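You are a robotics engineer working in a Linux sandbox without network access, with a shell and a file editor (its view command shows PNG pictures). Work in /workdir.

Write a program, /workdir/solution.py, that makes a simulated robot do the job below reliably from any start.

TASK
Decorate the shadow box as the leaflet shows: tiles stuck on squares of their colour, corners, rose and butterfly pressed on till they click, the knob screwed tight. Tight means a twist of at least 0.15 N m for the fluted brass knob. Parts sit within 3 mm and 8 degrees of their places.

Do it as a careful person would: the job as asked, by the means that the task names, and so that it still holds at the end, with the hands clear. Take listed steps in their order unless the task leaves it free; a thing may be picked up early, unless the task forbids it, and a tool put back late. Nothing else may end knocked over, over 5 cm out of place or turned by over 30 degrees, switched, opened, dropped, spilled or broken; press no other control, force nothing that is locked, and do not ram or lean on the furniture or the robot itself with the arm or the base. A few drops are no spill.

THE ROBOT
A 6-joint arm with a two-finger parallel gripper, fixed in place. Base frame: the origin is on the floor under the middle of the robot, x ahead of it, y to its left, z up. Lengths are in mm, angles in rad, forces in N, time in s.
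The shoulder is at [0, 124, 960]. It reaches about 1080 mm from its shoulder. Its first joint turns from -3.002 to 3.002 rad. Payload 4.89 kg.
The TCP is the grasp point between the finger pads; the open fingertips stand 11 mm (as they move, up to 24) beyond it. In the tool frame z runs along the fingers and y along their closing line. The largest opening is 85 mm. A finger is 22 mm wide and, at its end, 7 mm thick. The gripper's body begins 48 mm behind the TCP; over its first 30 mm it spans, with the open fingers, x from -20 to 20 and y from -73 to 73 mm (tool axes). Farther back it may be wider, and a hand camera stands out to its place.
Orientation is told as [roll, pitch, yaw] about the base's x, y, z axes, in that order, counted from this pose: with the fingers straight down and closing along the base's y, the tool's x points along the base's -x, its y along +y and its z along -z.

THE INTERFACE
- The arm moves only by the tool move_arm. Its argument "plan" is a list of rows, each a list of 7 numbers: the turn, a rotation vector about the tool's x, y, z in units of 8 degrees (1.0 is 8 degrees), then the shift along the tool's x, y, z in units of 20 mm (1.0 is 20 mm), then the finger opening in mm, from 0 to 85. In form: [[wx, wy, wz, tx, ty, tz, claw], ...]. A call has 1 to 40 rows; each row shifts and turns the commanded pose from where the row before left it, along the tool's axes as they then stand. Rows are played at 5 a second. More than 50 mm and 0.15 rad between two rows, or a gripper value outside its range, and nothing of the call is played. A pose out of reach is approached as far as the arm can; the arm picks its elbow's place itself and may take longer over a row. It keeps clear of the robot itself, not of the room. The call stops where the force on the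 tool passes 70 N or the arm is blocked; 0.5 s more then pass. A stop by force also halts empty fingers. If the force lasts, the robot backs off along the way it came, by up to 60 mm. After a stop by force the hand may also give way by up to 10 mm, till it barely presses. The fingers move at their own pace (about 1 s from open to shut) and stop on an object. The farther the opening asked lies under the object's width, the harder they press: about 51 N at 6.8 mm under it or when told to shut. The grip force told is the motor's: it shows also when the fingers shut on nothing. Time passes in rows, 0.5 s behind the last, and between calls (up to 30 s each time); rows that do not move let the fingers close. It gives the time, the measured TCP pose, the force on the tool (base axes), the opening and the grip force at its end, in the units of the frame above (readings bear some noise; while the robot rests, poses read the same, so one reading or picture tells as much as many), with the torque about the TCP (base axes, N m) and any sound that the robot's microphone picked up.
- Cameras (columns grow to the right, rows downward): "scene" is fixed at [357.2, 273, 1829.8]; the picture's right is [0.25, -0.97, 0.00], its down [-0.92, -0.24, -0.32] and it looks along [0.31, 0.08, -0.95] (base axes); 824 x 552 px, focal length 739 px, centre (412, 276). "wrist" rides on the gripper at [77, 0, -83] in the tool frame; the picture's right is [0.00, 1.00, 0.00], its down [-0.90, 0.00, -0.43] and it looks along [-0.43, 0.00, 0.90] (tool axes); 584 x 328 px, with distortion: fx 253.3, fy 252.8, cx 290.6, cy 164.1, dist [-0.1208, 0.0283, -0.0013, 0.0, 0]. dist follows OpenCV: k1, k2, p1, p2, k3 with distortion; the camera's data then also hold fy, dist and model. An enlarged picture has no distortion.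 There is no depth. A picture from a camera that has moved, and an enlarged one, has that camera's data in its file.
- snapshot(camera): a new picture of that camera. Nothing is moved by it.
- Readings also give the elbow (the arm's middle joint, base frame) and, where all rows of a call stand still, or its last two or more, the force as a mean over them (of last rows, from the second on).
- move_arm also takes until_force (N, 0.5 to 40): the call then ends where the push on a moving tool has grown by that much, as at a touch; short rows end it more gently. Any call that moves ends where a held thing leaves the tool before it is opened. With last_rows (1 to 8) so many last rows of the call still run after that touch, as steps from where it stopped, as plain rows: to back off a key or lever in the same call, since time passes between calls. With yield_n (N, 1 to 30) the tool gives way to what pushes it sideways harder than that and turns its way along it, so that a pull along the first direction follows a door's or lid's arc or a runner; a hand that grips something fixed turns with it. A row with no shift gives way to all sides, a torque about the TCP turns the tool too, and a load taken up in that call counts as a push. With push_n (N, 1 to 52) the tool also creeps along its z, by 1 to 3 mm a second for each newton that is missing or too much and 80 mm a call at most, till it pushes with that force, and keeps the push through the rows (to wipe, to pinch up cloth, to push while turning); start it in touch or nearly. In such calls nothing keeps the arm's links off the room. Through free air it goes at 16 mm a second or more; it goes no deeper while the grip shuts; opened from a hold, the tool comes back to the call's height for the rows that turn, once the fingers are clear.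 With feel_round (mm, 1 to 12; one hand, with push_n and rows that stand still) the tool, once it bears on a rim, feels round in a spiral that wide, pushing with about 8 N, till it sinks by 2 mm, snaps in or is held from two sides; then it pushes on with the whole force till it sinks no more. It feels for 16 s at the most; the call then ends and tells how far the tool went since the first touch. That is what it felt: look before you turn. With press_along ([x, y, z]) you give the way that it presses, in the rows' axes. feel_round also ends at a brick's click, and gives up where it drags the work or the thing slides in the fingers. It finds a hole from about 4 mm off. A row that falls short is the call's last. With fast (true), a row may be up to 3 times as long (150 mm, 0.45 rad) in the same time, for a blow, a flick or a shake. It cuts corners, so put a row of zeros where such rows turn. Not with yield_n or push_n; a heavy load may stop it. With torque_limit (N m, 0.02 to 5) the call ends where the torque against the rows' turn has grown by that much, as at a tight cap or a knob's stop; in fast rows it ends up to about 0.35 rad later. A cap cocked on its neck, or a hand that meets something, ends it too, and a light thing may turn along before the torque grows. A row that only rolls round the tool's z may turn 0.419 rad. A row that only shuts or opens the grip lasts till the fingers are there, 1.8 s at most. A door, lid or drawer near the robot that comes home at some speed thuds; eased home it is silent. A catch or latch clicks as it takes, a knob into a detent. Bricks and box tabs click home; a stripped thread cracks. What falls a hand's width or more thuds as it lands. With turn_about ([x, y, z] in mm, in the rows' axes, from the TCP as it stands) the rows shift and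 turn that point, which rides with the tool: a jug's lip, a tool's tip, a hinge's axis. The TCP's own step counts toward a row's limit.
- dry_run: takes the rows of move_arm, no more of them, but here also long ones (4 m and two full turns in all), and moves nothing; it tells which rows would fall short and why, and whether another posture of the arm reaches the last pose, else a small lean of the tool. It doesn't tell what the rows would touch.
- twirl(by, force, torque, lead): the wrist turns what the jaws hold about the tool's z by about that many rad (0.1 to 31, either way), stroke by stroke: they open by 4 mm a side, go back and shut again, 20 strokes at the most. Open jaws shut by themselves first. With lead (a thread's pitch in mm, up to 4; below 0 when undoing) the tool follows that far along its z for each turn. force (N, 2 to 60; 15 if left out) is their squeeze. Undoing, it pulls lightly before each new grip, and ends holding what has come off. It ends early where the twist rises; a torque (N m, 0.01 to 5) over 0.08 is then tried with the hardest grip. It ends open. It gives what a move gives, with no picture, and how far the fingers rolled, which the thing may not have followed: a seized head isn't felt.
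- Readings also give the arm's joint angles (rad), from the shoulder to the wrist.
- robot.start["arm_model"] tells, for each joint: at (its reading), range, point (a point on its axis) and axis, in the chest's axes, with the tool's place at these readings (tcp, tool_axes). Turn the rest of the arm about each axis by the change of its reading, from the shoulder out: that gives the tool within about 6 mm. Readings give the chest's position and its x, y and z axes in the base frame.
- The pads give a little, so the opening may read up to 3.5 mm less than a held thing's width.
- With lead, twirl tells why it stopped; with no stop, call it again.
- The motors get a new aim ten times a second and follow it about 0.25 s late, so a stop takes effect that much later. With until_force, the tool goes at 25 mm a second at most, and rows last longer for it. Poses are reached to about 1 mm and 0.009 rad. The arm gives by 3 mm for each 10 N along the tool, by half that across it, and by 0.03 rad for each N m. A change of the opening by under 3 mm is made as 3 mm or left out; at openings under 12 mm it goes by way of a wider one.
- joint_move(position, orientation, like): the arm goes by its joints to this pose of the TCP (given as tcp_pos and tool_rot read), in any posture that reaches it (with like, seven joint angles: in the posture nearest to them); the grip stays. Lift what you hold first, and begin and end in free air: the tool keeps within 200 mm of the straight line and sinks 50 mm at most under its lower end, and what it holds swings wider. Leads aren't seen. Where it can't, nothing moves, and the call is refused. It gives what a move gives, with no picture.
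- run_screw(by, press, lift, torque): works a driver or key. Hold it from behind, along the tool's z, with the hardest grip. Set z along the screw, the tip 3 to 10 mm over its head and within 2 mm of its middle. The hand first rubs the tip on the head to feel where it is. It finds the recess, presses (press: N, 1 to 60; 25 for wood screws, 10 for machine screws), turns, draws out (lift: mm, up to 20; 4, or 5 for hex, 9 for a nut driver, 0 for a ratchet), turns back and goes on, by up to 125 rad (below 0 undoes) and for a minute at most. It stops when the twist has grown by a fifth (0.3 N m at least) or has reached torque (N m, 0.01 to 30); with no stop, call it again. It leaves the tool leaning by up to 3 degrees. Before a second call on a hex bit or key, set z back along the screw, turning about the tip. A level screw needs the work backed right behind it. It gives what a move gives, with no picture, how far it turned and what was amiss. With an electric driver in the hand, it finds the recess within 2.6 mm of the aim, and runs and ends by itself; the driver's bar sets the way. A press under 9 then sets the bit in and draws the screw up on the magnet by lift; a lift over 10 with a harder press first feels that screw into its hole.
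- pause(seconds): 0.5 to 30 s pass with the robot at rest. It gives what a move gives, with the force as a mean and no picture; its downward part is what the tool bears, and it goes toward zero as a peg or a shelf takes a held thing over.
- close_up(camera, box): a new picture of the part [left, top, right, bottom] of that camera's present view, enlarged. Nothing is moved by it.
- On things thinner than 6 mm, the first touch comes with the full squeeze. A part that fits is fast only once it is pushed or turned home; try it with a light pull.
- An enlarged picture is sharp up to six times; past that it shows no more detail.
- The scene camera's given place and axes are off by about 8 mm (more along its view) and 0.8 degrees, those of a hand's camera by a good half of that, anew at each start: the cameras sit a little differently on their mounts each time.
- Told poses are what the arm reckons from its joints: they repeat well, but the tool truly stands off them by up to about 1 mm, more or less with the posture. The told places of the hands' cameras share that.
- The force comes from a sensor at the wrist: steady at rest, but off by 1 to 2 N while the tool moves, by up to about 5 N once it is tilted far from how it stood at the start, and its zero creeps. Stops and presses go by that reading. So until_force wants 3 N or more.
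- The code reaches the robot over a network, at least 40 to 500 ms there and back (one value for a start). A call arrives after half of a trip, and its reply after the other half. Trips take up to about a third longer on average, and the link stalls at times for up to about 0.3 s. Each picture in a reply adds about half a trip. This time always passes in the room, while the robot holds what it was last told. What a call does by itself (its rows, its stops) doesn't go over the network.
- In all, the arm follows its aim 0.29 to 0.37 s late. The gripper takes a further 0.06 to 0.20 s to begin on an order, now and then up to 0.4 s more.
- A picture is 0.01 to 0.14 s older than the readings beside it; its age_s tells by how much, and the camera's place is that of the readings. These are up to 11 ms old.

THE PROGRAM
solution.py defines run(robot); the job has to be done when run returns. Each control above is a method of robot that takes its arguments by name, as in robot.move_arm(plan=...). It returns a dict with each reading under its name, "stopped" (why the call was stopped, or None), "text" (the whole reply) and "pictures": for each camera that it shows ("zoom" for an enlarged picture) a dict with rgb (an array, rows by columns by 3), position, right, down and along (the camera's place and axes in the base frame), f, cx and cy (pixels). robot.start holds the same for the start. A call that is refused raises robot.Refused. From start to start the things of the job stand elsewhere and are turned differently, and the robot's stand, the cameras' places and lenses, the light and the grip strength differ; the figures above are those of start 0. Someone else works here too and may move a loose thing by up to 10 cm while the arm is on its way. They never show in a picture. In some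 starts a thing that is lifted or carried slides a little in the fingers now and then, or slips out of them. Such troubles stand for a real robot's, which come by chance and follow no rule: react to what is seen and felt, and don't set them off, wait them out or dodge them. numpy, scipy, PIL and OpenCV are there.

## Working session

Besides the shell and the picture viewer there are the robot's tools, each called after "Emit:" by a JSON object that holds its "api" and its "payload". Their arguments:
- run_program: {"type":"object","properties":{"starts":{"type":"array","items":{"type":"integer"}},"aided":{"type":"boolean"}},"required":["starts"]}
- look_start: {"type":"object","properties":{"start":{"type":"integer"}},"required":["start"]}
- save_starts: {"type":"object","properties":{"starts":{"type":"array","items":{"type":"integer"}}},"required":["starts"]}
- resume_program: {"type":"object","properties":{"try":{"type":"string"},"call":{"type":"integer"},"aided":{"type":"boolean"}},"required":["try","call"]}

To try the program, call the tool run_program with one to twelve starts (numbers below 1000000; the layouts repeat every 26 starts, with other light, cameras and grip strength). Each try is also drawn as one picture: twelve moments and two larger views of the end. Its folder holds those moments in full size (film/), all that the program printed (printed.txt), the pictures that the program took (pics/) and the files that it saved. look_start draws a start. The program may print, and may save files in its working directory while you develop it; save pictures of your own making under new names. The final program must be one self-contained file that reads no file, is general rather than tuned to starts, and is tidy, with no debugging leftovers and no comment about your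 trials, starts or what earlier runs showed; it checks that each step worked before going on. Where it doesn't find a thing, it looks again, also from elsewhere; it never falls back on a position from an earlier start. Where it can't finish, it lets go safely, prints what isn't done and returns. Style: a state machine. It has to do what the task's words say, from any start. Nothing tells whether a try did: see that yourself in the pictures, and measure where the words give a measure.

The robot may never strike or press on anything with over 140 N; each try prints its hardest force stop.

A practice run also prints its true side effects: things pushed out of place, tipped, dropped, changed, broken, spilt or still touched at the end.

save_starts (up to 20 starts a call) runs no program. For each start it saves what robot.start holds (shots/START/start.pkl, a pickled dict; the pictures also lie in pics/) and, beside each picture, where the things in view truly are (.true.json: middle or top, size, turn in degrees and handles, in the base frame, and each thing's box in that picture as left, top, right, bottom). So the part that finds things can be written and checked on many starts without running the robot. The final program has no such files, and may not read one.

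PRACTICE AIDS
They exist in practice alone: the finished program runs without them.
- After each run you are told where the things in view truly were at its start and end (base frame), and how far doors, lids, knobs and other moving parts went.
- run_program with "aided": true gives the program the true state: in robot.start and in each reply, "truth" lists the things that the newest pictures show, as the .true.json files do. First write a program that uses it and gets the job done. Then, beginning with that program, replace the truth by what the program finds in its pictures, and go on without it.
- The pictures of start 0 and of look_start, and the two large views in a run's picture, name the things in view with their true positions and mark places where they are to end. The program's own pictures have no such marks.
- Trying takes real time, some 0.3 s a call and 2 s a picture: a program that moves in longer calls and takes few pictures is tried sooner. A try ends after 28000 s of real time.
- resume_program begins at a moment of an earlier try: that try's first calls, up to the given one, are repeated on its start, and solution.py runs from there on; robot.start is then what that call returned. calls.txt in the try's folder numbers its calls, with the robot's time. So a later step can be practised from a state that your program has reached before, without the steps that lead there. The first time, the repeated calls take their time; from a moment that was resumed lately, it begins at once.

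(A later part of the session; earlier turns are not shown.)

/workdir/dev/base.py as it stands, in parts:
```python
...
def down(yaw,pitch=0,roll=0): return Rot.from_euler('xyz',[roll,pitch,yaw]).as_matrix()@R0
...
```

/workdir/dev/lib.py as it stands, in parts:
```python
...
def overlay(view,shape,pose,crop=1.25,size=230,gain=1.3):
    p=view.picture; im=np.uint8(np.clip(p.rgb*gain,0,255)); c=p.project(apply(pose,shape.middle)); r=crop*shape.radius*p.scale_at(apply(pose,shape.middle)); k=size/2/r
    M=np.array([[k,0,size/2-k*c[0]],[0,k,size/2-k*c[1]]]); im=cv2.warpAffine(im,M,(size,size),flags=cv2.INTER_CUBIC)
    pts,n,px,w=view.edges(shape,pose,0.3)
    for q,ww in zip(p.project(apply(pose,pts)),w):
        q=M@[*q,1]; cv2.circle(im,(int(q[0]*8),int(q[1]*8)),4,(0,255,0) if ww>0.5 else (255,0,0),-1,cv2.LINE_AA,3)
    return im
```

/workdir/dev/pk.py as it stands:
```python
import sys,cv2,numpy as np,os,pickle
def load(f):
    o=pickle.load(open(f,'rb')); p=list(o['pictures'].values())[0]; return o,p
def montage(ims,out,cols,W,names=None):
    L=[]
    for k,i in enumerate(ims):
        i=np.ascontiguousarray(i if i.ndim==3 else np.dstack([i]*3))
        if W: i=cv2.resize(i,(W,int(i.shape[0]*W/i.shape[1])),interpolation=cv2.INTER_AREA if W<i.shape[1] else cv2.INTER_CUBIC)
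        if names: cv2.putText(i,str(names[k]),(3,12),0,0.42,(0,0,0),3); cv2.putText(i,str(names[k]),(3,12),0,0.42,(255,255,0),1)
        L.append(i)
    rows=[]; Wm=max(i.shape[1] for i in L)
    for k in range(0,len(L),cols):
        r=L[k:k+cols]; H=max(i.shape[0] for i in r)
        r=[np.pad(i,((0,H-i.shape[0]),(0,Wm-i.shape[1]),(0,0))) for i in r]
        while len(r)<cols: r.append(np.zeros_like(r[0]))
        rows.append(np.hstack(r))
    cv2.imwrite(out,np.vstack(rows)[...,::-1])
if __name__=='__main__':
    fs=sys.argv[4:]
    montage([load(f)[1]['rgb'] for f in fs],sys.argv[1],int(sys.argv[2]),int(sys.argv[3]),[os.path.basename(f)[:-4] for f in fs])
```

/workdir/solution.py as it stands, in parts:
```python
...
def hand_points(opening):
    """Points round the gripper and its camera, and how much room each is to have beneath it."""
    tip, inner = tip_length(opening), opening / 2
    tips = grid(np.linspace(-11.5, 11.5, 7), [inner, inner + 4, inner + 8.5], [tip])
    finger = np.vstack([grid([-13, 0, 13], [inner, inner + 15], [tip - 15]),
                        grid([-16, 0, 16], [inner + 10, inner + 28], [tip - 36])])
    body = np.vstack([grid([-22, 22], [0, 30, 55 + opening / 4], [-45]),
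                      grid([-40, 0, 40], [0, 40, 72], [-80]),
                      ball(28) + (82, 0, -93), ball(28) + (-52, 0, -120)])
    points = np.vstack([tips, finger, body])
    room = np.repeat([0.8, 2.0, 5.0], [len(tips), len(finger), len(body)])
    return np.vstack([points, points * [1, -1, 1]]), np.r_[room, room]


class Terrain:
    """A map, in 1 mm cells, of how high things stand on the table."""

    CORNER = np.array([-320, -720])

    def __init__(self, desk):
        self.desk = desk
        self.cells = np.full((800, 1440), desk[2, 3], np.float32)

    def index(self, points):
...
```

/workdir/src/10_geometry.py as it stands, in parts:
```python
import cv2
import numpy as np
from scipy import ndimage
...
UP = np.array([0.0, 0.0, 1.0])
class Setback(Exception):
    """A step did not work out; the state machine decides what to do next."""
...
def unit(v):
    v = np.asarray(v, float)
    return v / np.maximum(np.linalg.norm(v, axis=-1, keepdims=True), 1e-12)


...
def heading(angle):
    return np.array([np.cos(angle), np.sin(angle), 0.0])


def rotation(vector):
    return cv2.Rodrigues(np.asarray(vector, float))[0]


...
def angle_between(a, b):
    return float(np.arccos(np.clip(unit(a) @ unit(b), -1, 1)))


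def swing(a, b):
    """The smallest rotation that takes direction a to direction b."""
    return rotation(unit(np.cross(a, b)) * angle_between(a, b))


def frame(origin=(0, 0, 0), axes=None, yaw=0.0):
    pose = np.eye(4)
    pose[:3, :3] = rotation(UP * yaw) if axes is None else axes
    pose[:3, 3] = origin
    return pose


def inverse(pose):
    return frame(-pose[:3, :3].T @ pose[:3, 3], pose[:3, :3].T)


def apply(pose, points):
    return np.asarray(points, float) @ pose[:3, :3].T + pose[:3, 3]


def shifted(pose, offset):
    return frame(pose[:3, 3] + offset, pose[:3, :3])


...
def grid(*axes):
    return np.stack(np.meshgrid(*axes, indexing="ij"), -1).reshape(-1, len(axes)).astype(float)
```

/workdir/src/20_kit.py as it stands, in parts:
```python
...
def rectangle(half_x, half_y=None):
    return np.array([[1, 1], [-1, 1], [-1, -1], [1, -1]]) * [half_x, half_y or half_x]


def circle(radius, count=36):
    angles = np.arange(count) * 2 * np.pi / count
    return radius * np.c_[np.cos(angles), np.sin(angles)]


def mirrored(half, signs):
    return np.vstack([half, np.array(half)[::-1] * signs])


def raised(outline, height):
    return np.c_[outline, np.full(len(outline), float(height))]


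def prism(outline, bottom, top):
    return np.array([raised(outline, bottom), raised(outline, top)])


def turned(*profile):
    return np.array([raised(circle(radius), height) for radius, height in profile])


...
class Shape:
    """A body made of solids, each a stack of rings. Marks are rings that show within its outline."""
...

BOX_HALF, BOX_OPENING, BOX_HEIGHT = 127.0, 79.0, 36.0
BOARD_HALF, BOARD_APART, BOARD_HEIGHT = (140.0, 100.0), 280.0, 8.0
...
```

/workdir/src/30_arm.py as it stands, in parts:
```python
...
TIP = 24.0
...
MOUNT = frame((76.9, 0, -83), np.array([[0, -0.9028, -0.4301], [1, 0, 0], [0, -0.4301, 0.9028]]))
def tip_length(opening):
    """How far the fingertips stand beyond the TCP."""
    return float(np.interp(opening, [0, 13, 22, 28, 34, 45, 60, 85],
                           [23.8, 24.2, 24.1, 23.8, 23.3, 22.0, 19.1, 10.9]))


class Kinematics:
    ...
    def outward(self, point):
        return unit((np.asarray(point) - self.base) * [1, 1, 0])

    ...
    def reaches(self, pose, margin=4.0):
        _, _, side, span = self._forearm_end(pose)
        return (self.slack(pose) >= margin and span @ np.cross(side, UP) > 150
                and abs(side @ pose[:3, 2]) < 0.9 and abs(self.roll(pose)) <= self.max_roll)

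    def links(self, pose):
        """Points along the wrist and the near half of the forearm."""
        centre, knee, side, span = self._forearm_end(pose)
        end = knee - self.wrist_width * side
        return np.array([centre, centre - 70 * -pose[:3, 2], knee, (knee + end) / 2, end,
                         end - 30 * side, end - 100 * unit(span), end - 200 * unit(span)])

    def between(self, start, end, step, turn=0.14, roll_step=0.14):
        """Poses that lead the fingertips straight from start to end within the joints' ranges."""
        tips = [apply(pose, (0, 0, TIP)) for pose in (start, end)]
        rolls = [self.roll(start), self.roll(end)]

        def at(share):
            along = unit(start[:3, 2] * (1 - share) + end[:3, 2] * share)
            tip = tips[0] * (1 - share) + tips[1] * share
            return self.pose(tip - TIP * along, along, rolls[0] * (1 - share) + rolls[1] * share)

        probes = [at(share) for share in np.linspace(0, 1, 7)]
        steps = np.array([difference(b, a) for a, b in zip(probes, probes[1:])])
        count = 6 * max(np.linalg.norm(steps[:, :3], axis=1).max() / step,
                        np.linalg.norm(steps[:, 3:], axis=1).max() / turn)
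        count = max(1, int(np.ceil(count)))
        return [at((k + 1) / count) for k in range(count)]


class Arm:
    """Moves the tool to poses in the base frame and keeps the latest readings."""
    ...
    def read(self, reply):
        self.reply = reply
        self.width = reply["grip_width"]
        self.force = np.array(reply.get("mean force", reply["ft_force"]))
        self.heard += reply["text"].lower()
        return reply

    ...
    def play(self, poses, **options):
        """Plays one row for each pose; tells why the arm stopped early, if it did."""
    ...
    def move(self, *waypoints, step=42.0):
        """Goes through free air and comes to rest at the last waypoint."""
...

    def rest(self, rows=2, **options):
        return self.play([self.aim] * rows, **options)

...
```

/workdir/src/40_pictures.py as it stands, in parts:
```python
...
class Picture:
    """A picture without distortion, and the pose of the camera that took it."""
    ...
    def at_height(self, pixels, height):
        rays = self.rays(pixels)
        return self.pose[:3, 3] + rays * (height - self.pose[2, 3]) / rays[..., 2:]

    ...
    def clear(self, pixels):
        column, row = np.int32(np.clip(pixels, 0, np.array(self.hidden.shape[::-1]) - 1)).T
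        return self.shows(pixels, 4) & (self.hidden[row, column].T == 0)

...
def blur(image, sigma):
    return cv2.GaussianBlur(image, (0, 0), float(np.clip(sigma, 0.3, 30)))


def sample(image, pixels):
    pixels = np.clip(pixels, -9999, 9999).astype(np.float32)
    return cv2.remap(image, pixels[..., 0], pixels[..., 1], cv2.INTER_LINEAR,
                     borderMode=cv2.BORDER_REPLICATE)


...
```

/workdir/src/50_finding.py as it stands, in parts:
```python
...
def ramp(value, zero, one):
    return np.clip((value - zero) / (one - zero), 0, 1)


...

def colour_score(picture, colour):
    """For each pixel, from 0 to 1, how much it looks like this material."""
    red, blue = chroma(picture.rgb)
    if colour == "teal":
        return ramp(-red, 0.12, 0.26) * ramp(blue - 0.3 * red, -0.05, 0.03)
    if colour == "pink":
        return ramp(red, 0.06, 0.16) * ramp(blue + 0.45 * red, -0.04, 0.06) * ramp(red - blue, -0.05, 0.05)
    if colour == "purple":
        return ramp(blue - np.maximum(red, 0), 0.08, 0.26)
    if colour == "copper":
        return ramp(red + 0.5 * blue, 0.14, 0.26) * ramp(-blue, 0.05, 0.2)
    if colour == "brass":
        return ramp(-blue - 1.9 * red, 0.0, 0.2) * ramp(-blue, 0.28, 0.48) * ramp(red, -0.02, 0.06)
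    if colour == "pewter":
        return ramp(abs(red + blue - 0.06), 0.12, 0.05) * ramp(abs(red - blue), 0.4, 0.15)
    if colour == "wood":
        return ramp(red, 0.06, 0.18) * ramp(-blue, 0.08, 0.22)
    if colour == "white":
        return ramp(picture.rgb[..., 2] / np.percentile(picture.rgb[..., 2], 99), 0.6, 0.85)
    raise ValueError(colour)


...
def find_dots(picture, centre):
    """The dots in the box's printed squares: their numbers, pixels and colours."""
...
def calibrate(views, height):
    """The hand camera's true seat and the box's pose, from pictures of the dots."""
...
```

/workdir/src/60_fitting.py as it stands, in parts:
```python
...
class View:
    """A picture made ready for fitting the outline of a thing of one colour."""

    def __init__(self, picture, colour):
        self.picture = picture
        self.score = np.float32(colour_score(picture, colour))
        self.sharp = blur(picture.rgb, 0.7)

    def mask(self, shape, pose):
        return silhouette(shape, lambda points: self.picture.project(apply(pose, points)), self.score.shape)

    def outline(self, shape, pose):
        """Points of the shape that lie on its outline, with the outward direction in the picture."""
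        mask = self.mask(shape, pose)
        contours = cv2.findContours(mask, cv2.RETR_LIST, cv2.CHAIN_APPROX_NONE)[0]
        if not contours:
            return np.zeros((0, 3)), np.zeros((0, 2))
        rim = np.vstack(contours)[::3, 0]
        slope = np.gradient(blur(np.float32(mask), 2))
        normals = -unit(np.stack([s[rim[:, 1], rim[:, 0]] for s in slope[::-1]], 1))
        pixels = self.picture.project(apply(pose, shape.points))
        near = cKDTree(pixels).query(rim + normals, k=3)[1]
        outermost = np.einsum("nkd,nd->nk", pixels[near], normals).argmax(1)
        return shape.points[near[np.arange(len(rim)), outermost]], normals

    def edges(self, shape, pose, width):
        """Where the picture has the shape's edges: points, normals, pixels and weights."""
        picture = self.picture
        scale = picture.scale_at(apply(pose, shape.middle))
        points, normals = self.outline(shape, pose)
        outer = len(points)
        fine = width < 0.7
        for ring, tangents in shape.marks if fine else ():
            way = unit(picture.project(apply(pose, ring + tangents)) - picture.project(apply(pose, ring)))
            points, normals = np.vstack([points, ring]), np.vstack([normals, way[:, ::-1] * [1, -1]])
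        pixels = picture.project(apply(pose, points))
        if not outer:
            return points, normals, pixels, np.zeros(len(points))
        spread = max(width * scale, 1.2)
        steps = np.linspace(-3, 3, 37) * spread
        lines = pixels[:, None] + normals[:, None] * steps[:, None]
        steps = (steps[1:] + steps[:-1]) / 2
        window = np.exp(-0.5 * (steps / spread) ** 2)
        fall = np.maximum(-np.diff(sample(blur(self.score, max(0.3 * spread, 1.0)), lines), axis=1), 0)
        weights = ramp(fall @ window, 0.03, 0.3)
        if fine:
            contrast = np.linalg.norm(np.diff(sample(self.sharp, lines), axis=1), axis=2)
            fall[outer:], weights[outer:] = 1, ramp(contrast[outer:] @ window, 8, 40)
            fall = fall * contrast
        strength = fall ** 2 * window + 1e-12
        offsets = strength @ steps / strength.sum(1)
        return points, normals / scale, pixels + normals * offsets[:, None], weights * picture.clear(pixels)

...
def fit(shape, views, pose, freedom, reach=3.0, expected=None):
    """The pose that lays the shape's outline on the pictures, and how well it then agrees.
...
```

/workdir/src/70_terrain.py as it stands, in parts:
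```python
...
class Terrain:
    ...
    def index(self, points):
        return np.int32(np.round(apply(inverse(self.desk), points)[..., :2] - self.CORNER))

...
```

View /workdir/tmp/a.png

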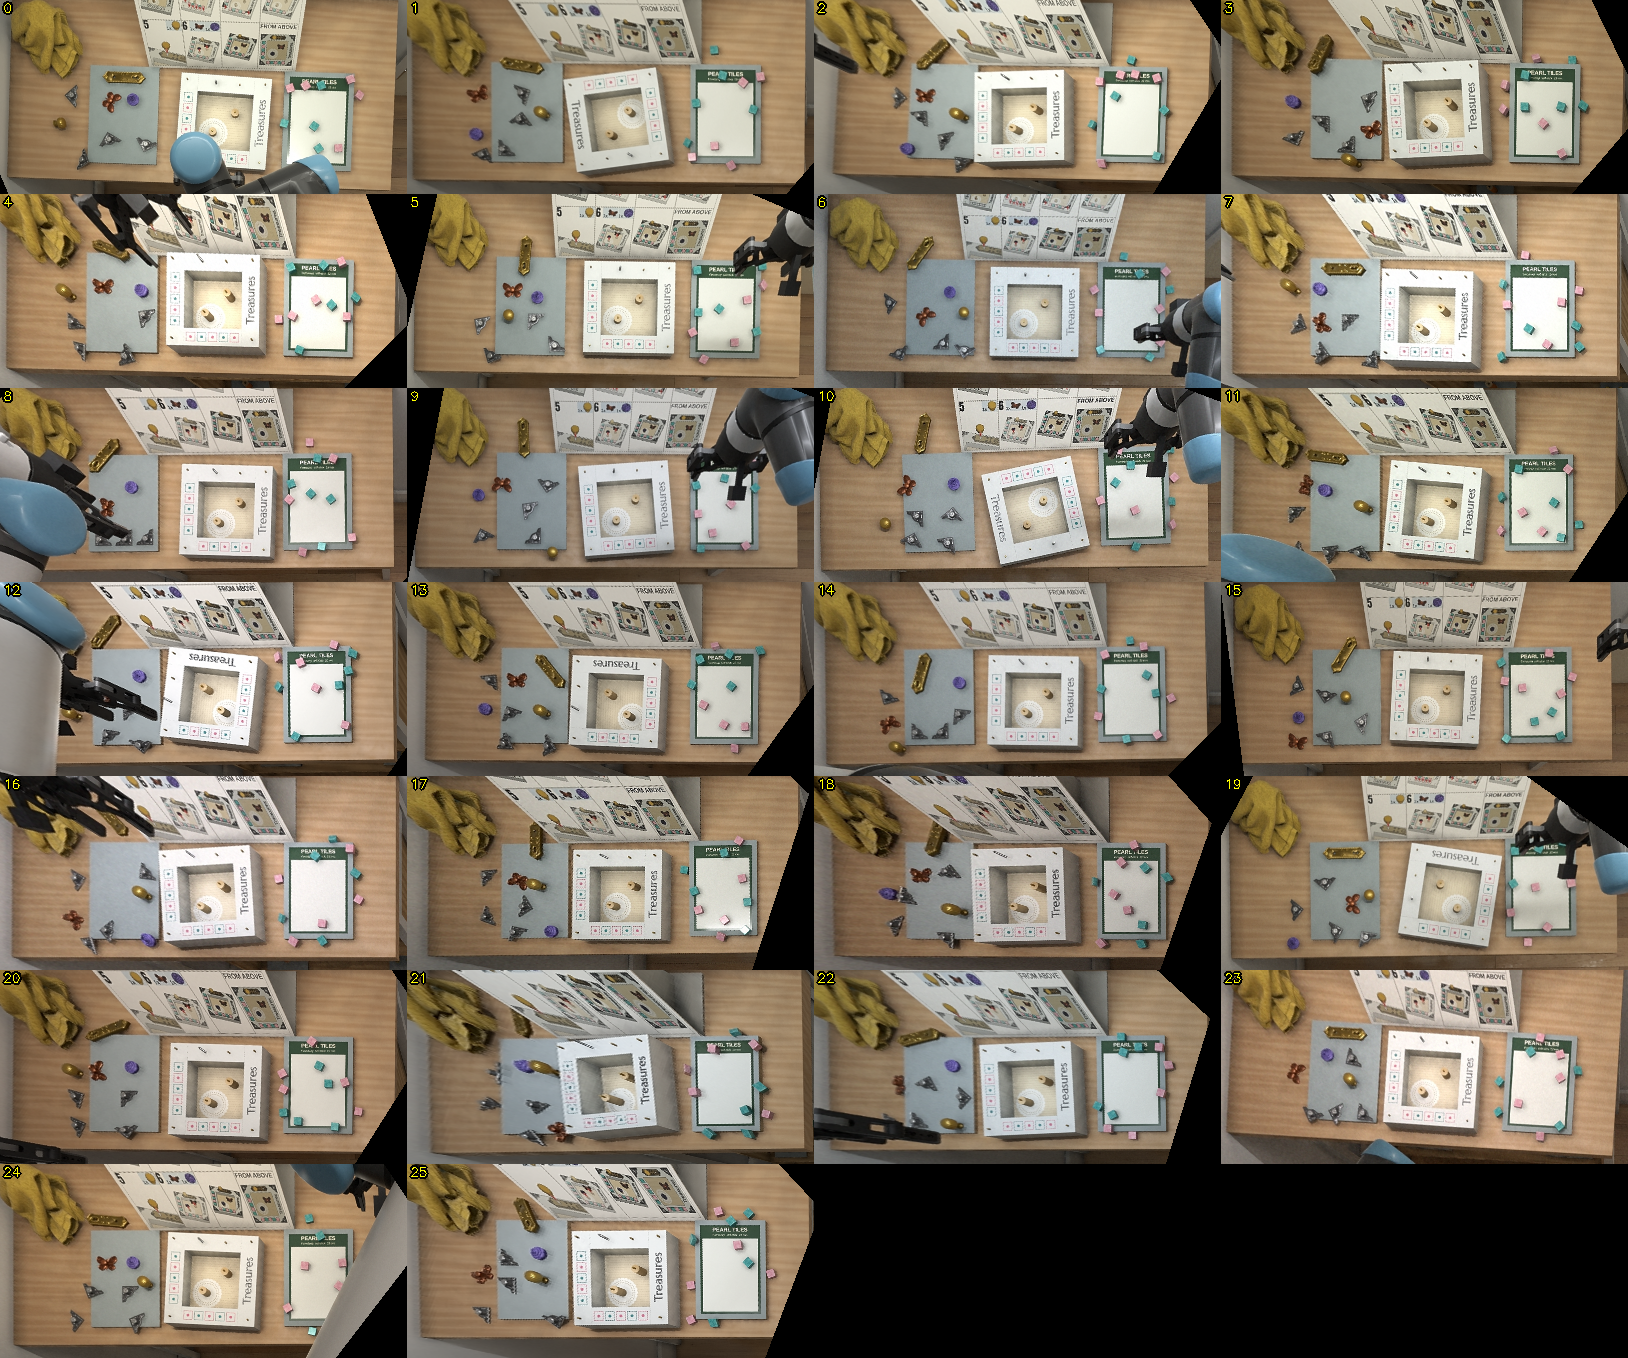

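```bash
cd /workdir && python - <<'E'
s=open('src/10_geometry.py').read()
s=s.replace("import cv2\n","from dataclasses import dataclass\nfrom enum import Enum\nfrom itertools import product\n\nimport cv2\n")
open('src/10_geometry.py','w').write(s)
s=open('src/20_kit.py').read()
i=s.index('BOX_HALF, BOX_OPENING')
s=s[:i]+'''@dataclass(frozen=True, eq=False)
class Kind:
    """A kind of part. Its frame has the origin under its middle or its hole, and z up."""

    name: str
    colours: tuple
    shape: Shape
    face: Shape        # the part of it that shows its colour from every side
    width: float       # between the pads
    waist: float       # the height at which the pads take it
    floor: float       # the height that the fingertips stay above
    closings: tuple    # the directions, in degrees, along which the fingers may close
    symmetry: int = 1  # how many ways round it may sit
    spots: tuple = (0,)

    @property
    def round(self):
        return len(self.closings) > 4


@dataclass(eq=False)
class Part:
    kind: Kind
    pose: np.ndarray
    score: float = 1.0


@dataclass(eq=False)
class Place:
    """Where on the box a part belongs, and at which step of the leaflet."""

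    step: int
    kind: Kind
    seat: np.ndarray
    pins: tuple = ()
    done: bool = False


BOX_HALF, BOX_OPENING, BOX_HEIGHT, BOX_DEPTH = 127.0, 79.0, 36.0, 30.0
BOARD_HALF, BOARD_APART, BOARD_HEIGHT = (140.0, 100.0), 280.0, 8.0
SQUARES = np.array([(-103, y) for y in range(-60, 61, 30)] + [(x, -103) for x in range(-60, 61, 30)], float)
POST_RADIUS, POST_TOP = 11.0, -4.0
ANY_WAY = tuple(range(0, 360, 15))

BOX_TOP = Shape(*(prism((rectangle(BOX_HALF, (BOX_HALF - BOX_OPENING) / 2) + (0, (BOX_HALF + BOX_OPENING) / 2))
                        @ rotation(UP * side * np.pi / 2)[:2, :2], -0.1, 0) for side in range(4)))
PIN = Shape(turned((2.5, 0), (2.5, 6), (1.3, 7.5)))
STUD = Shape(turned((3, 0), (3, 19), (2, 20)))
TILE_SHAPE = Shape(prism(rectangle(11), 0, 9))
TILE_TOP = Shape(prism(rectangle(10.9), 8.4, 8.6))
CORNER_SHAPE = Shape(prism([(-16.4, -16.4), (30.4, -16.4), (27.3, -7.7), (16.9, -3.7), (10.3, 10.3),
                            (-3.7, 16.9), (-7.7, 27.3), (-16.4, 30.4)], 0, 2.6),
                     turned((7.5, 2.6), (7.5, 11)), marks=[raised(circle(7.5), 11)])
TRIM_SHAPE = Shape(prism(mirrored(mirrored([(62, 0), (54, 7), (51, 12.6), (44, 17), (38, 15)], (-1, 1)), (1, -1)),
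                         0, 6.6))
KNOB_SHAPE = Shape(turned((9, 0), (9, 3), (6.3, 4.5), (6.3, 8.5), (12.5, 13.5), (14.8, 17), (14.8, 25),
                          (12, 28.7), (6, 30.6), (1, 31)))
ROSE_SHAPE = Shape(turned((17, 0), (17, 7), (14, 10), (9, 13), (3, 15)))
BUTTERFLY_SHAPE = Shape(prism(mirrored([(1.2, 12.4), (2.9, 10), (2.6, 7), (4, 7), (9, 14), (16, 18.7), (23.8, 21.2),
                                        (27.5, 17.5), (28.8, 10.5), (27, 4.7), (24, 0.7), (19, -1.7), (22.5, -6),
                                        (23.8, -12.3), (19.5, -18), (13.2, -20.6), (8.5, -18), (4.3, -12.6),
                                        (2.3, -12.6), (0, -20)], (-1, 1)), 0, 2.5),
                        turned((7, 2.5), (7, 11.7), (3, 13.5)), marks=[raised(circle(7), 11.7)])

TILES = {colour: Kind(f"{colour} tile", (colour,), TILE_SHAPE, TILE_TOP, 22, 5, 1.5, (0, 90, 180, 270), 4)
         for colour in ("pink", "teal")}
CORNER = Kind("corner", ("pewter", "dark"), CORNER_SHAPE, CORNER_SHAPE, 15, 8, 4.2, ANY_WAY)
TRIM = Kind("keyhole trim", ("brass",), TRIM_SHAPE, TRIM_SHAPE, 30, 4, 1.5, (90, 270), spots=(0, -12, 12, -24, 24))
KNOB = Kind("knob", ("brass",), KNOB_SHAPE, KNOB_SHAPE, 29.5, 21, 11, ANY_WAY, 24)
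ROSE = Kind("rose", ("purple",), ROSE_SHAPE, ROSE_SHAPE, 34, 4.5, 1.5, ANY_WAY, 24)
BUTTERFLY = Kind("butterfly", ("copper",), BUTTERFLY_SHAPE, BUTTERFLY_SHAPE, 14, 8, 4.2, ANY_WAY)


def leaflet(square_colours):
    """The places on the box, in the order of the leaflet's steps."""
    def on_pin(step, kind, origin, yaw=0.0):
        return Place(step, kind, frame(origin, yaw=yaw), ((PIN, origin),))

    stud, pin = (STUD, (-28, 103, 0)), (PIN, (38, 103, 0))
    return ([Place(2, TILES[colour], frame((x, y, 0))) for (x, y), colour in zip(SQUARES, square_colours)]
            + [on_pin(3, CORNER, rotation(UP * yaw) @ (-109, -109, 0), yaw) for yaw in np.arange(4) * np.pi / 2]
            + [Place(4, TRIM, frame((0, 103, 0)), (stud, pin)),
               Place(5, KNOB, frame((-28, 103, TRIM_SHAPE.height)), (stud,)),
               on_pin(6, ROSE, (-28, -28, POST_TOP)),
               on_pin(6, BUTTERFLY, (30, 28, POST_TOP))])


'''
open('src/20_kit.py','w').write(s)
s=open('src/50_finding.py').read()
s=s.replace('''    if colour == "teal":
        return ramp(-red, 0.12, 0.26) * ramp(blue - 0.3 * red, -0.05, 0.03)
    if colour == "pink":
        return ramp(red, 0.06, 0.16) * ramp(blue + 0.45 * red, -0.04, 0.06) * ramp(red - blue, -0.05, 0.05)
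''','''    if colour == "teal":
        return top_face(picture, ramp(-red, 0.12, 0.26) * ramp(blue - 0.3 * red, -0.05, 0.03))
    if colour == "pink":
        return top_face(picture, ramp(red, 0.06, 0.16) * ramp(blue + 0.45 * red, -0.04, 0.06)
                        * ramp(red - blue, -0.05, 0.05))
''')
s=s.replace('''    raise ValueError(colour)''','''    return {"light": 1, "dark": -1}[colour] * np.log(blur(picture.rgb.mean(2), 0.8) + 10)''')
s=s.replace('''def colour_score(''','''def top_face(picture, score):
    """A tile's colour score without its darker sides, which mirror the ground."""
    light = blur(picture.rgb.max(2), 0.8)
    typical = np.average(light, weights=score ** 4 * light ** 2 + 1e-6)
    return score * np.minimum(light / typical, 1.05) ** 2


def colour_score(''')
open('src/50_finding.py','w').write(s)
s=open('src/60_fitting.py').read()
s=s.replace('''    """A picture made ready for fitting the outline of a thing of one colour."""

    def __init__(self, picture, colour):
        self.picture = picture
        self.score = np.float32(colour_score(picture, colour))
''','''    """A picture made ready for fitting an outline; the second colour serves where the first shows no edge."""

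    def __init__(self, picture, colours):
        self.picture = picture
        self.scores = [np.float32(colour_score(picture, colour)) for colour in colours]
''').replace("self.score.shape)","self.sharp.shape[:2])")
s=s.replace('''        rim = np.vstack(contours)[::3, 0]
''','''        rim = np.vstack(contours)[::3, 0]
        rim = rim[self.picture.clear(rim)]
''').replace('''        if not contours:
            return np.zeros((0, 3)), np.zeros((0, 2))
        rim = np.vstack(contours)[::3, 0]''','''        rim = np.vstack(contours or [np.zeros((0, 1, 2), int)])[::3, 0]''')
s=s.replace('''        fall = np.maximum(-np.diff(sample(blur(self.score, max(0.3 * spread, 1.0)), lines), axis=1), 0)
        weights = ramp(fall @ window, 0.03, 0.3)
''','''        fall, weights = 0, np.zeros(len(points))
        for score in self.scores:
            profiles = sample(blur(score, max(0.3 * spread, 1.0)), lines)
            fall = fall + np.maximum(-np.diff(profiles, axis=1), 0) * (1 - weights[:, None])
            weights = ramp(fall @ window, 0.03, 0.3)
''')
open('src/60_fitting.py','w').write(s)
E
cat > dev/t3.py <<'E'
exec(open('/workdir/dev/lib.py').read())
ims=[];names=[]
for s in (26,28):
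    R=f'runs/007_start{s}'
    P=lambda n,C=np.eye(4),w=(1,1,1): Picture(load(f'{R}/{n}.pkl')[1],C,w)
    st=json.load(open(glob.glob(f'shots/{s%26}/pics/*scene*.true.json')[0])); th=st if isinstance(st,list) else st.get('things',st)
    c=np.array([t for t in th if 'box' in t['name']][0]['centre']); c[2]=766
    V=[(p,find_dots(p,c)) for p in [P('cal%02d'%i) for i in range(13)]]; V=[v for v in V if v[1]]
    C,B,e=calibrate(V,766); print(s,len(V),B[:3,3],e)
    for n,sh,col in [(f'c{i}',PIN,'dark') for i in range(4)]+[('pin',PIN,'dark'),('stud',STUD,'dark'),('post',PIN,'brass'),('post2',PIN,'brass')]:
        vs=[View(P(f'{n}_{i}',C),(col,'dark')) for i in range(3)]
        g=apply(inverse(B),vs[0].picture.at_height([292,163],766))
        opts=np.array([(109,109,0),(-109,109,0),(109,-109,0),(-109,-109,0),(38,103,0),(-28,103,0),(-28,-28,-4),(30,28,-4)]); o=opts[np.argmin(np.linalg.norm(opts-g,axis=1))]
        Q,a=fit(sh,vs,B@frame(o),np.diag([5,5,8,0,0,0])[:3],2); print(n,apply(inverse(B),Q[:3,3]),round(a,2))
        ims+=[overlay(v,sh,Q,1.5,200,1) for v in vs[:2]]; names+=[n]*2
montage(ims,'tmp/a.png',8,0,names)
E
python dev/t3.py
```

```text
26 13 [672.9  338.77 765.47] 0.1395090899804549
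c0 [-109.26 -108.97   -0.22] 1.0
c1 [ 108.59 -109.11   -0.1 ] 0.98
c2 [108.49 108.88  -0.09] 0.95
c3 [-109.42  109.01   -0.31] 0.98
pin [ 37.69 102.9    0.08] 1.0
stud [-28.35 103.09  -0.04] 0.96
post [-30.32 -27.31  -9.55] 0.89
post2 [29.75 29.85 -9.56] 0.97
28 13 [563.7  369.61 765.49] 0.15895839368179956
c0 [-109.16 -109.41   -0.3 ] 0.96
c1 [ 108.98 -108.7    -0.09] 1.0
c2 [108.46 109.28   0.27] 0.92
c3 [-109.92  108.62   -0.09] 0.96
pin [ 37.43 103.18   0.24] 0.91
stud [-28.85 102.76   0.24] 0.99
post [-30.4  -27.19  -9.77] 0.83
post2 [29.67 30.12 -9.6 ] 0.95
```

View /workdir/tmp/a.png

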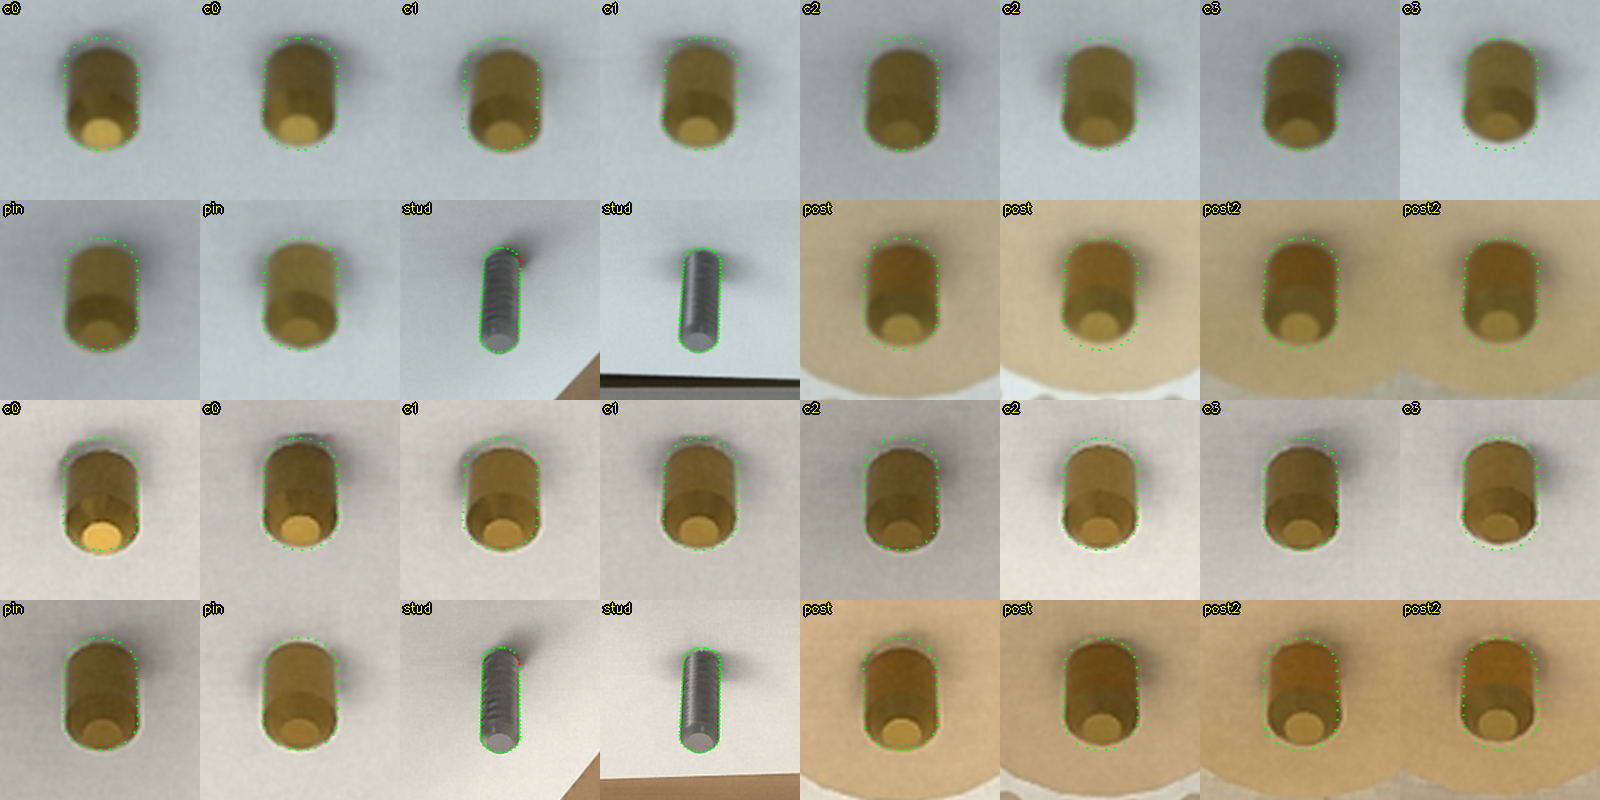

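```bash
cd /workdir && sed -i 's/POST_RADIUS, POST_TOP = 11.0, -4.0/POST_RADIUS, POST_TOP = 11.0, -9.1/; s/turned((2.5, 0), (2.5, 6), (1.3, 7.5))/turned((2.5, 0), (2.5, 5), (1.4, 7))/; s/(-28, -28, POST_TOP)/(-30, -27.3, POST_TOP)/; s/(30, 28, POST_TOP)/(30, 30, POST_TOP)/' src/20_kit.py && cat > src/70_terrain.py <<'E'
# ---------------------------------------------------------------- keeping clear

TABLE = np.array([[-190, -500], [400, -500], [400, 600], [-190, 600]])
LEAFLET = np.array([(x, y, z) for x, z in ((142, 0), (272, 266)) for y in (-208, 208)])
HEAP_HEIGHT = 70.0
NOTHING = np.zeros((0, 3))


def ball(radius):
    directions = grid(*[(-1, 0, 1)] * 3)
    return radius * unit(directions[directions.any(1)])


def hand_points(opening):
    """Points round the gripper and its camera, and how much room each is to have beneath it."""
    tip, inner = tip_length(opening), opening / 2
    tips = grid(np.linspace(-11, 11, 7), [inner, inner + 4, inner + 8], [tip])
    finger = np.vstack([grid([-12, 0, 12], [inner, inner + 14], [tip - 15]),
                        grid([-16, 0, 16], [inner + 10, inner + 28], [tip - 36])])
    body = np.vstack([grid([-22, 22], [0, 30, 55 + opening / 4], [-45]),
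                      grid([-40, 0, 40], [0, 40, 72], [-80]),
                      ball(28) + (82, 0, -93), ball(28) + (-52, 0, -120)])
    points = np.vstack([tips, finger, body])
    room = np.repeat([0.5, 2.0, 5.0], [len(tips), len(finger), len(body)])
    return np.vstack([points, points * [1, -1, 1]]), np.r_[room, room]


class Terrain:
    """A map, in 1 mm cells, of how high things stand on the table."""

    ORIGIN = np.array([-420, -720])

    def __init__(self, desk):
        self.to_desk = inverse(desk)
        self.cells = np.full((900, 1440), desk[2, 3], np.float32)

    def index(self, points):
        return np.int32(np.round(apply(self.to_desk, points)[..., :2] - self.ORIGIN))

    def add(self, points, grow=0):
        """Raises the ground under a convex body to the height of its top."""
        polygon = cv2.convexHull(self.index(points))[:, 0]
        low, high = np.maximum(polygon.min(0) - grow - 1, 0), np.maximum(polygon.max(0) + grow + 2, 0)
        window = self.cells[low[0]:high[0], low[1]:high[1]]
        if window.size:
            mask = np.zeros(window.shape, np.uint8)
            polygon = [np.int32(polygon - low)[:, ::-1]]
            cv2.fillPoly(mask, polygon, 1)
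            cv2.polylines(mask, polygon, True, 1, max(2 * grow, 1))
            window[mask > 0] = np.maximum(window[mask > 0], points[:, 2].max())

    def add_shape(self, shape, pose, grow):
        for solid in shape.solids:
            self.add(apply(pose, solid.reshape(-1, 3)), grow)

    def height(self, points):
        index = np.clip(self.index(points), 0, np.array(self.cells.shape) - 1)
        return self.cells[index[..., 0], index[..., 1]]

    def room(self, points):
        return points[..., 2] - self.height(points)


class Bench:
    """What is known of the table and the things on it."""

    def __init__(self, desk, box):
        self.desk = desk
        self.box = box
        self.places = []
        self.loose = []
        self.heaps = []

    def ground(self, grow=0):
        """What a part may lie on."""
        terrain = Terrain(self.desk)
        for side in (-1, 1):
            terrain.add(apply(self.desk, raised(rectangle(*BOARD_HALF) + (0, side * BOARD_APART), BOARD_HEIGHT)))
        terrain.add(apply(self.box, raised(rectangle(BOX_HALF), -BOX_DEPTH)))
        terrain.add_shape(BOX_TOP, self.box, grow)
        return terrain

    def fixed(self, grow=1):
        """All that the hand must not touch."""
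        terrain = self.ground(grow)
        for place in self.places:
            if place.done:
                terrain.add_shape(place.kind.shape, self.box @ place.seat, grow)
            for shape, origin in place.pins:
                terrain.add_shape(shape, self.box @ frame(origin), grow)
                terrain.add(apply(self.box, raised(circle(POST_RADIUS), 0) + origin), grow)
        for share in np.linspace(0.02, 1, 50):
            ledge = LEAFLET[:2] + share * (LEAFLET[2:] - LEAFLET[:2])
            terrain.add(apply(self.desk, np.vstack([ledge, ledge + (150, 0, 0)])), 10)
        for wall in (grid([TABLE[1, 0], 480], [-720, 720], [900]), grid([-420, 480], [TABLE[2, 1], 720], [900])):
            terrain.add(apply(self.desk, wall))
        for heap in self.heaps:
            terrain.add(heap)
        return terrain

    def crowded(self, grow, without=None):
        """The same with the loose parts."""
        terrain = self.fixed(grow)
        for part in self.loose:
            if part is not without:
                terrain.add_shape(part.kind.shape, part.pose, grow + 2)
        return terrain

    def on_table(self, point, margin=0.0):
        local = apply(inverse(self.desk), point)[..., :2]
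        return np.all((local > TABLE[0] + margin) & (local < TABLE[2] - margin), axis=-1)


E
cat > src/75_planning.py <<'E'
# ---------------------------------------------------------------- planning moves

GAP = 4.5
HOVER = 45.0
STRAIGHT = 0.2


def grips(kind):
    """Poses of the tool in a part's frame, with a cost for leaning and for a shallow hold; cheapest first."""
    found = []
    for closing, lean, spot, rise in product(kind.closings, np.radians(np.arange(-130, 131, 5)), kind.spots,
                                             (0, 1.2, 2.4)):
        if abs(lean) > 1.3 and kind is not KNOB:
            continue
        y = heading(np.radians(closing))
        z = rotation(y * lean) @ -UP
        x = np.cross(y, z)
        tip = np.array([spot, 0, kind.waist]) + (kind.waist - kind.floor) * z
        if kind is not KNOB:
            tip += x * np.sign(x[2]) * min(6, 15 * abs(lean))
            tip[2] = kind.floor + 11 * abs(x[2])
        cost = 10 * abs(lean) + 0.8 * rise + 0.05 * abs(spot)
        if kind is BUTTERFLY:
            cost += 4 * y[1] ** 2
            tip[2] += 1.5 * ramp(abs(y[1]), 0.3, 0.5)
        found.append((cost, frame(tip + rise * UP - tip_length(kind.width) * z, np.column_stack([x, y, z]))))
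    return sorted(found, key=lambda grip: grip[0])


def lean_of(held):
    """The angle between the fingers and the axis of a part, from its pose in the tool's frame."""
    return angle_between(held[:3, 2], -UP)


class Planner:
    """Chooses poses and ways that the arm reaches and that touch nothing."""

    def __init__(self, arm, bench):
        self.arm = arm
        self.kinematics = arm.kinematics
        self.bench = bench
        self.link = ball(52)

    def room(self, tool, terrain, hand):
        """The least room to spare under the hand and the wrist."""
        points, wanted = hand
        links = self.kinematics.links(tool)[:, None] + self.link
        return min((terrain.room(apply(tool, points)) - wanted).min(), terrain.room(links).min())

    def free(self, tool, terrain, hand, margin=6.0):
        return self.kinematics.reaches(tool, margin) and self.room(tool, terrain, hand) >= 0

    def above(self, tool, lift):
        """The pose lifted, and drawn in where the arm would not reach it otherwise."""
        tool = shifted(tool, lift * UP)
        for _ in range(60):
            if self.kinematics.slack(tool) < 2:
                tool = shifted(tool, -2 * self.kinematics.outward(tool[:3, 3]))
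        return tool

    def route(self, end, load=NOTHING):
        """Waypoints to a pose: up, across at the lowest safe height, and down."""
        kinematics, start = self.kinematics, self.arm.aim
        terrain = self.bench.crowded(10)
        np.maximum(terrain.cells, self.bench.desk[2, 3] + BOARD_HEIGHT + KNOB_SHAPE.height, out=terrain.cells)
        hand = np.vstack([hand_points(self.arm.width)[0], hand_points(self.arm.claw)[0], load]), 10.0
        tips = np.array([apply(pose, (0, 0, TIP)) for pose in (start, end)])
        halfway = apply(inverse(self.bench.desk), tips.mean(0))
        front = apply(self.bench.desk, (-70, np.clip(halfway[1], -330, 330), 0))
        for height, detour in sorted(product((55, 70, 90, 115, 150, 200, 260, 330), (0, 1)),
                                     key=lambda option: option[0] + 70 * option[1]):
            heights = np.maximum(tips[:, 2], self.bench.desk[2, 3] + height)
            way = [self.above(pose, lift) for pose, lift in zip((start, end), heights - tips[:, 2])]
            if detour:
                turning = np.r_[front[:2], heights.mean() + TIP]
                way[1:1] = [kinematics.pose(turning, pose[:3, 2], kinematics.roll(pose)) for pose in way]
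            legs = (pose for a, b in zip(way, way[1:]) for pose in kinematics.between(a, b, 15))
            if all(kinematics.slack(pose) > 0 and self.room(pose, terrain, hand) >= 0 for pose in legs):
                return way + [end]
        raise Setback("there is no clear way")

    def vantages(self, point, distance, sides=(0.0,), roll=0.0):
        """Tool poses that show a point to the hand camera, at these places across its picture."""
        kinematics, terrain = self.kinematics, self.bench.crowded(10)
        sight = self.bench.fixed()
        hand = hand_points(self.arm.claw)[0], 22.0
        options = []
        for lean, turn in product(np.arange(-0.3, 1.0, 0.1), np.linspace(-2.8, 2.8, 15)):
            tool = kinematics.pose(point + 150 * UP, unit(np.tan(lean) * kinematics.outward(point) - UP), turn)
            tools = [shifted(tool, point - apply(tool @ MOUNT, distance * unit((side, -0.18, 1)))) for side in sides]
            eyes = np.array([apply(pose, MOUNT[:3, 3]) for pose in tools])
            rays = point + (eyes - point) * np.linspace(0.1, 1, 30)[:, None, None]
            cost = (3 * max(angle_between(eyes.mean(0) - point, UP), 0.3) + abs(lean) + 0.4 * abs(turn - roll)
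                    + 2 * (sight.room(rays).min(0) < 8).sum())
            options.append((cost, tools))
        for _, tools in sorted(options, key=lambda option: option[0]):
            if all(self.free(tool, terrain, hand) for tool in tools):
                return tools
        raise Setback("there is nowhere to look from")

    def seatings(self, place, held, terrain):
        """The ways round, as poses in the box's frame, in which a part held like this can be put on; best first."""
        kind, found = place.kind, []
        hand = hand_points(kind.width + 2 * GAP)
        for yaw in np.arange(kind.symmetry) * 2 * np.pi / kind.symmetry:
            seat = place.seat @ frame(yaw=yaw)
            tool = self.bench.box @ seat @ inverse(held)
            roll = self.kinematics.roll(tool)
            if abs(roll) < self.kinematics.max_roll - 0.08 and self.free(shifted(tool, 2 * UP), terrain, hand, 10):
                found.append((0.3 * abs(roll), seat))
        return sorted(found, key=lambda option: option[0])

    def grasp(self, part, places):
        """The best tool pose for taking a part, if possible one that also serves to put it on."""
        kind, kinematics = part.kind, self.kinematics
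        fixed, crowded = self.bench.fixed(), self.bench.crowded(1, without=part)
        hand, shut = hand_points(kind.width + 2 * GAP), hand_points(kind.width)
        best_cost, best = np.inf, None
        for cost, grip in grips(kind):
            if cost >= best_cost:
                break
            tool = part.pose @ grip
            way_in = [tool @ frame((0, 0, -back)) for back in (0, 8, 20, HOVER)]
            if tool[2, 2] > -0.5 or not self.free(tool, fixed, shut):
                continue
            cost += 0.3 * abs(kinematics.roll(tool)) + 0.5 * angle_between(tool[:3, 2], -UP)
            if cost >= best_cost or not all(self.free(pose, fixed, hand) for pose in way_in):
                continue
            cost += 2 * max((crowded.room(apply(pose, hand[0])) < 0).sum() for pose in way_in)
            options = [option[0] for place in places for option in self.seatings(place, inverse(grip), fixed)[:1]]
            cost += min(options) if options and lean_of(inverse(grip)) < STRAIGHT else 4
            if cost < best_cost:
                best_cost, best = cost, tool
        if best is None:
            raise Setback(f"the fingers cannot get at the {kind.name}")
        return best

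    def resting_place(self, kind, held):
        """A tool pose that lays the held part on clear, level ground in easy reach, upright if it can."""
        kinematics, terrain = self.kinematics, self.bench.crowded(4)
        hand = hand_points(kind.width + 2 * GAP)
        now = self.arm.pose @ held
        patch = np.vstack([raised(circle(r), 0) for r in np.arange(1, max(kind.shape.radius + 14, 40), 6)])
        spots = []
        for spot in apply(self.bench.desk, grid(np.arange(-120, 81, 12), np.arange(-440, 441, 12), [0])):
            heights = terrain.height(spot + patch)
            slack = kinematics.slack(kinematics.pose(spot + 40 * UP, -UP, 0))
            if np.ptp(heights) < 0.1 and slack > 25 and np.linalg.norm((spot - self.bench.box[:3, 3])[:2]) > BOX_HALF:
                cost = np.linalg.norm(spot - now[:3, 3]) + abs(apply(inverse(self.bench.desk), spot)[0] + 30)
                spots.append((cost, np.r_[spot[:2], heights[0]]))
        spots = [spot for _, spot in sorted(spots, key=lambda option: option[0])[:120:3]]
        level = unit(now[:3, 2] * [1, 1, 0])
        for axis, spot in product((UP, level), spots):
            options = []
            for yaw in np.radians(np.arange(-180, 180, 15)):
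                pose = frame(axes=rotation(UP * yaw) @ swing(now[:3, 2], axis) @ now[:3, :3])
                under = np.r_[apply(pose, kind.shape.middle)[:2], apply(pose, kind.shape.corners)[:, 2].min()]
                tool = shifted(pose, spot - under) @ inverse(held)
                if tool[2, 2] < -0.25 and all(self.free(shifted(tool, up * UP), terrain, hand) for up in (3, HOVER)):
                    options.append((abs(yaw) + 5 * pose[:3, 2] @ kinematics.outward(spot), tool))
            if options:
                return min(options, key=lambda option: option[0])[1]
        raise Setback(f"there is no room to lay the {kind.name} down")


E
python - <<'E'
s=open('/workdir/src/30_arm.py').read()
s=s.replace("def between(self, start, end, step, turn=0.14, roll_step=0.14):","def between(self, start, end, step, turn=0.14):")
s=s.replace("centre - 70 * -pose[:3, 2]","centre + 70 * pose[:3, 2]")
s=s.replace('''    def rest(self, rows=2''','''    def settle(self, pose, tolerance=0.25):
        """Goes to a pose nearby and trims away what the joints' friction leaves over."""
        for _ in range(5):
            self.move(pose, step=10.0)
            if np.linalg.norm((apply(self.pose, (0, 0, TIP)) - apply(pose, (0, 0, TIP)))[:2]) < tolerance:
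                break

    def feel(self, offset, force, step=1.0):
        """Shifts the tool slowly till it meets this force; tells whether it did."""
        count = max(1, int(np.ceil(np.linalg.norm(offset) / step)))
        poses = [shifted(self.aim, offset * (k + 1) / count) for k in range(count)]
        return bool(self.play(poses, until_force=force))

    def rest(self, rows=2''')
open('/workdir/src/30_arm.py','w').write(s)
E
cat > dev/t4.py <<'E'
exec(open('/workdir/dev/lib.py').read())
DD=pickle.load(open('tmp/desks.pkl','rb'))
class R: pass
for s in range(26):
    r=R(); r.start=pickle.load(open(f'shots/{s}/start.pkl','rb')); arm=Arm(r)
    th={}
    for f in glob.glob(f'shots/{s}/pics/*.true.json'):
        st=json.load(open(f))
        for t in (st if isinstance(st,list) else st['things']): th[t['name'],tuple(t['centre'])]=t
    th=list(th.values()); b=[t for t in th if 'box' in t['name']][0]
    Dk=DD[s].copy(); Dk[2,3]=730
    be=Bench(Dk,frame(b['centre'][:2]+[766],yaw=np.radians(b['yaw']))); be.places=leaflet(['teal','pink']*5); pl=Planner(arm,be); out=[]
    for t in th:
        if 'trim' in t['name']:
            P=frame(t['centre'][:2]+[738],yaw=np.radians(t['yaw'])); t0=time.time()
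            o=arm.kinematics.outward(P[:3,3]); sl=arm.kinematics.slack(arm.kinematics.pose(P[:3,3]+25*UP,-UP,0))
            try: g=pl.grasp(Part(TRIM,P),[p for p in be.places if p.kind is TRIM]); out.append('lean %.0f roll %.1f'%(np.degrees(lean_of(inverse(g)@P)),arm.kinematics.roll(g)))
            except Setback as e: out.append('NONE')
            out.append('slack %.0f radial %.0f  %.1fs'%(sl,np.degrees(np.arccos(abs(o@P[:3,0]))),time.time()-t0))
    fx=be.fixed(); sl=[min(arm.kinematics.slack(arm.kinematics.pose(apply(be.box@p.seat,(0,0,30)),-UP,0)) for p in be.places)]
    print(s,out,'box slack %.0f'%sl[0])
E
python dev/t4.py
```

```text
0 ['lean 20 roll -1.1', 'slack -43 radial 49  0.3s'] box slack 72
1 ['lean 0 roll 1.9', 'slack 177 radial 62  0.1s'] box slack 240
2 ['NONE', 'slack -38 radial 80  0.2s'] box slack 148
3 ['NONE', 'slack -85 radial 57  0.2s'] box slack 112
4 ['lean 0 roll -0.9', 'slack 52 radial 42  0.1s'] box slack 159
5 ['lean 15 roll 0.7', 'slack -44 radial 45  0.3s'] box slack 104
6 ['NONE', 'slack -121 radial 74  0.2s'] box slack 66
7 ['lean 0 roll -1.2', 'slack 124 radial 61  0.1s'] box slack 220
8 ['lean 0 roll 1.0', 'slack 60 radial 66  0.1s'] box slack 191
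9 ['lean 30 roll 0.7', 'slack -78 radial 46  0.3s'] box slack 127
10 ['NONE', 'slack -95 radial 55  0.2s'] box slack 140
11 ['lean 40 roll 2.5', 'slack -95 radial 33  0.2s'] box slack 98
12 ['NONE', 'slack -112 radial 85  0.1s'] box slack 116
13 ['lean 0 roll -0.7', 'slack 218 radial 29  0.1s'] box slack 196
14 ['lean 0 roll 1.1', 'slack 17 radial 69  0.1s'] box slack 174
15 ['NONE', 'slack -58 radial 81  0.2s'] box slack 74
16 ['lean 20 roll -0.2', 'slack -74 radial 1  0.2s'] box slack 154
17 ['lean 0 roll 0.2', 'slack 91 radial 18  0.1s'] box slack 206
18 ['lean 20 roll 0.8', 'slack -41 radial 50  0.3s'] box slack 124
19 ['lean 0 roll 2.3', 'slack 29 radial 41  0.1s'] box slack 176
20 ['NONE', 'slack -70 radial 70  0.1s'] box slack 137
21 ['lean 0 roll 0.2', 'slack 4 radial 17  0.1s'] box slack 212
22 ['lean 25 roll 2.0', 'slack -66 radial 52  0.2s'] box slack 140
23 ['NONE', 'slack -76 radial 47  0.2s'] box slack 35
24 ['NONE', 'slack -127 radial 37  0.2s'] box slack 80
25 ['NONE', 'slack -82 radial 16  0.2s'] box slack 104
```

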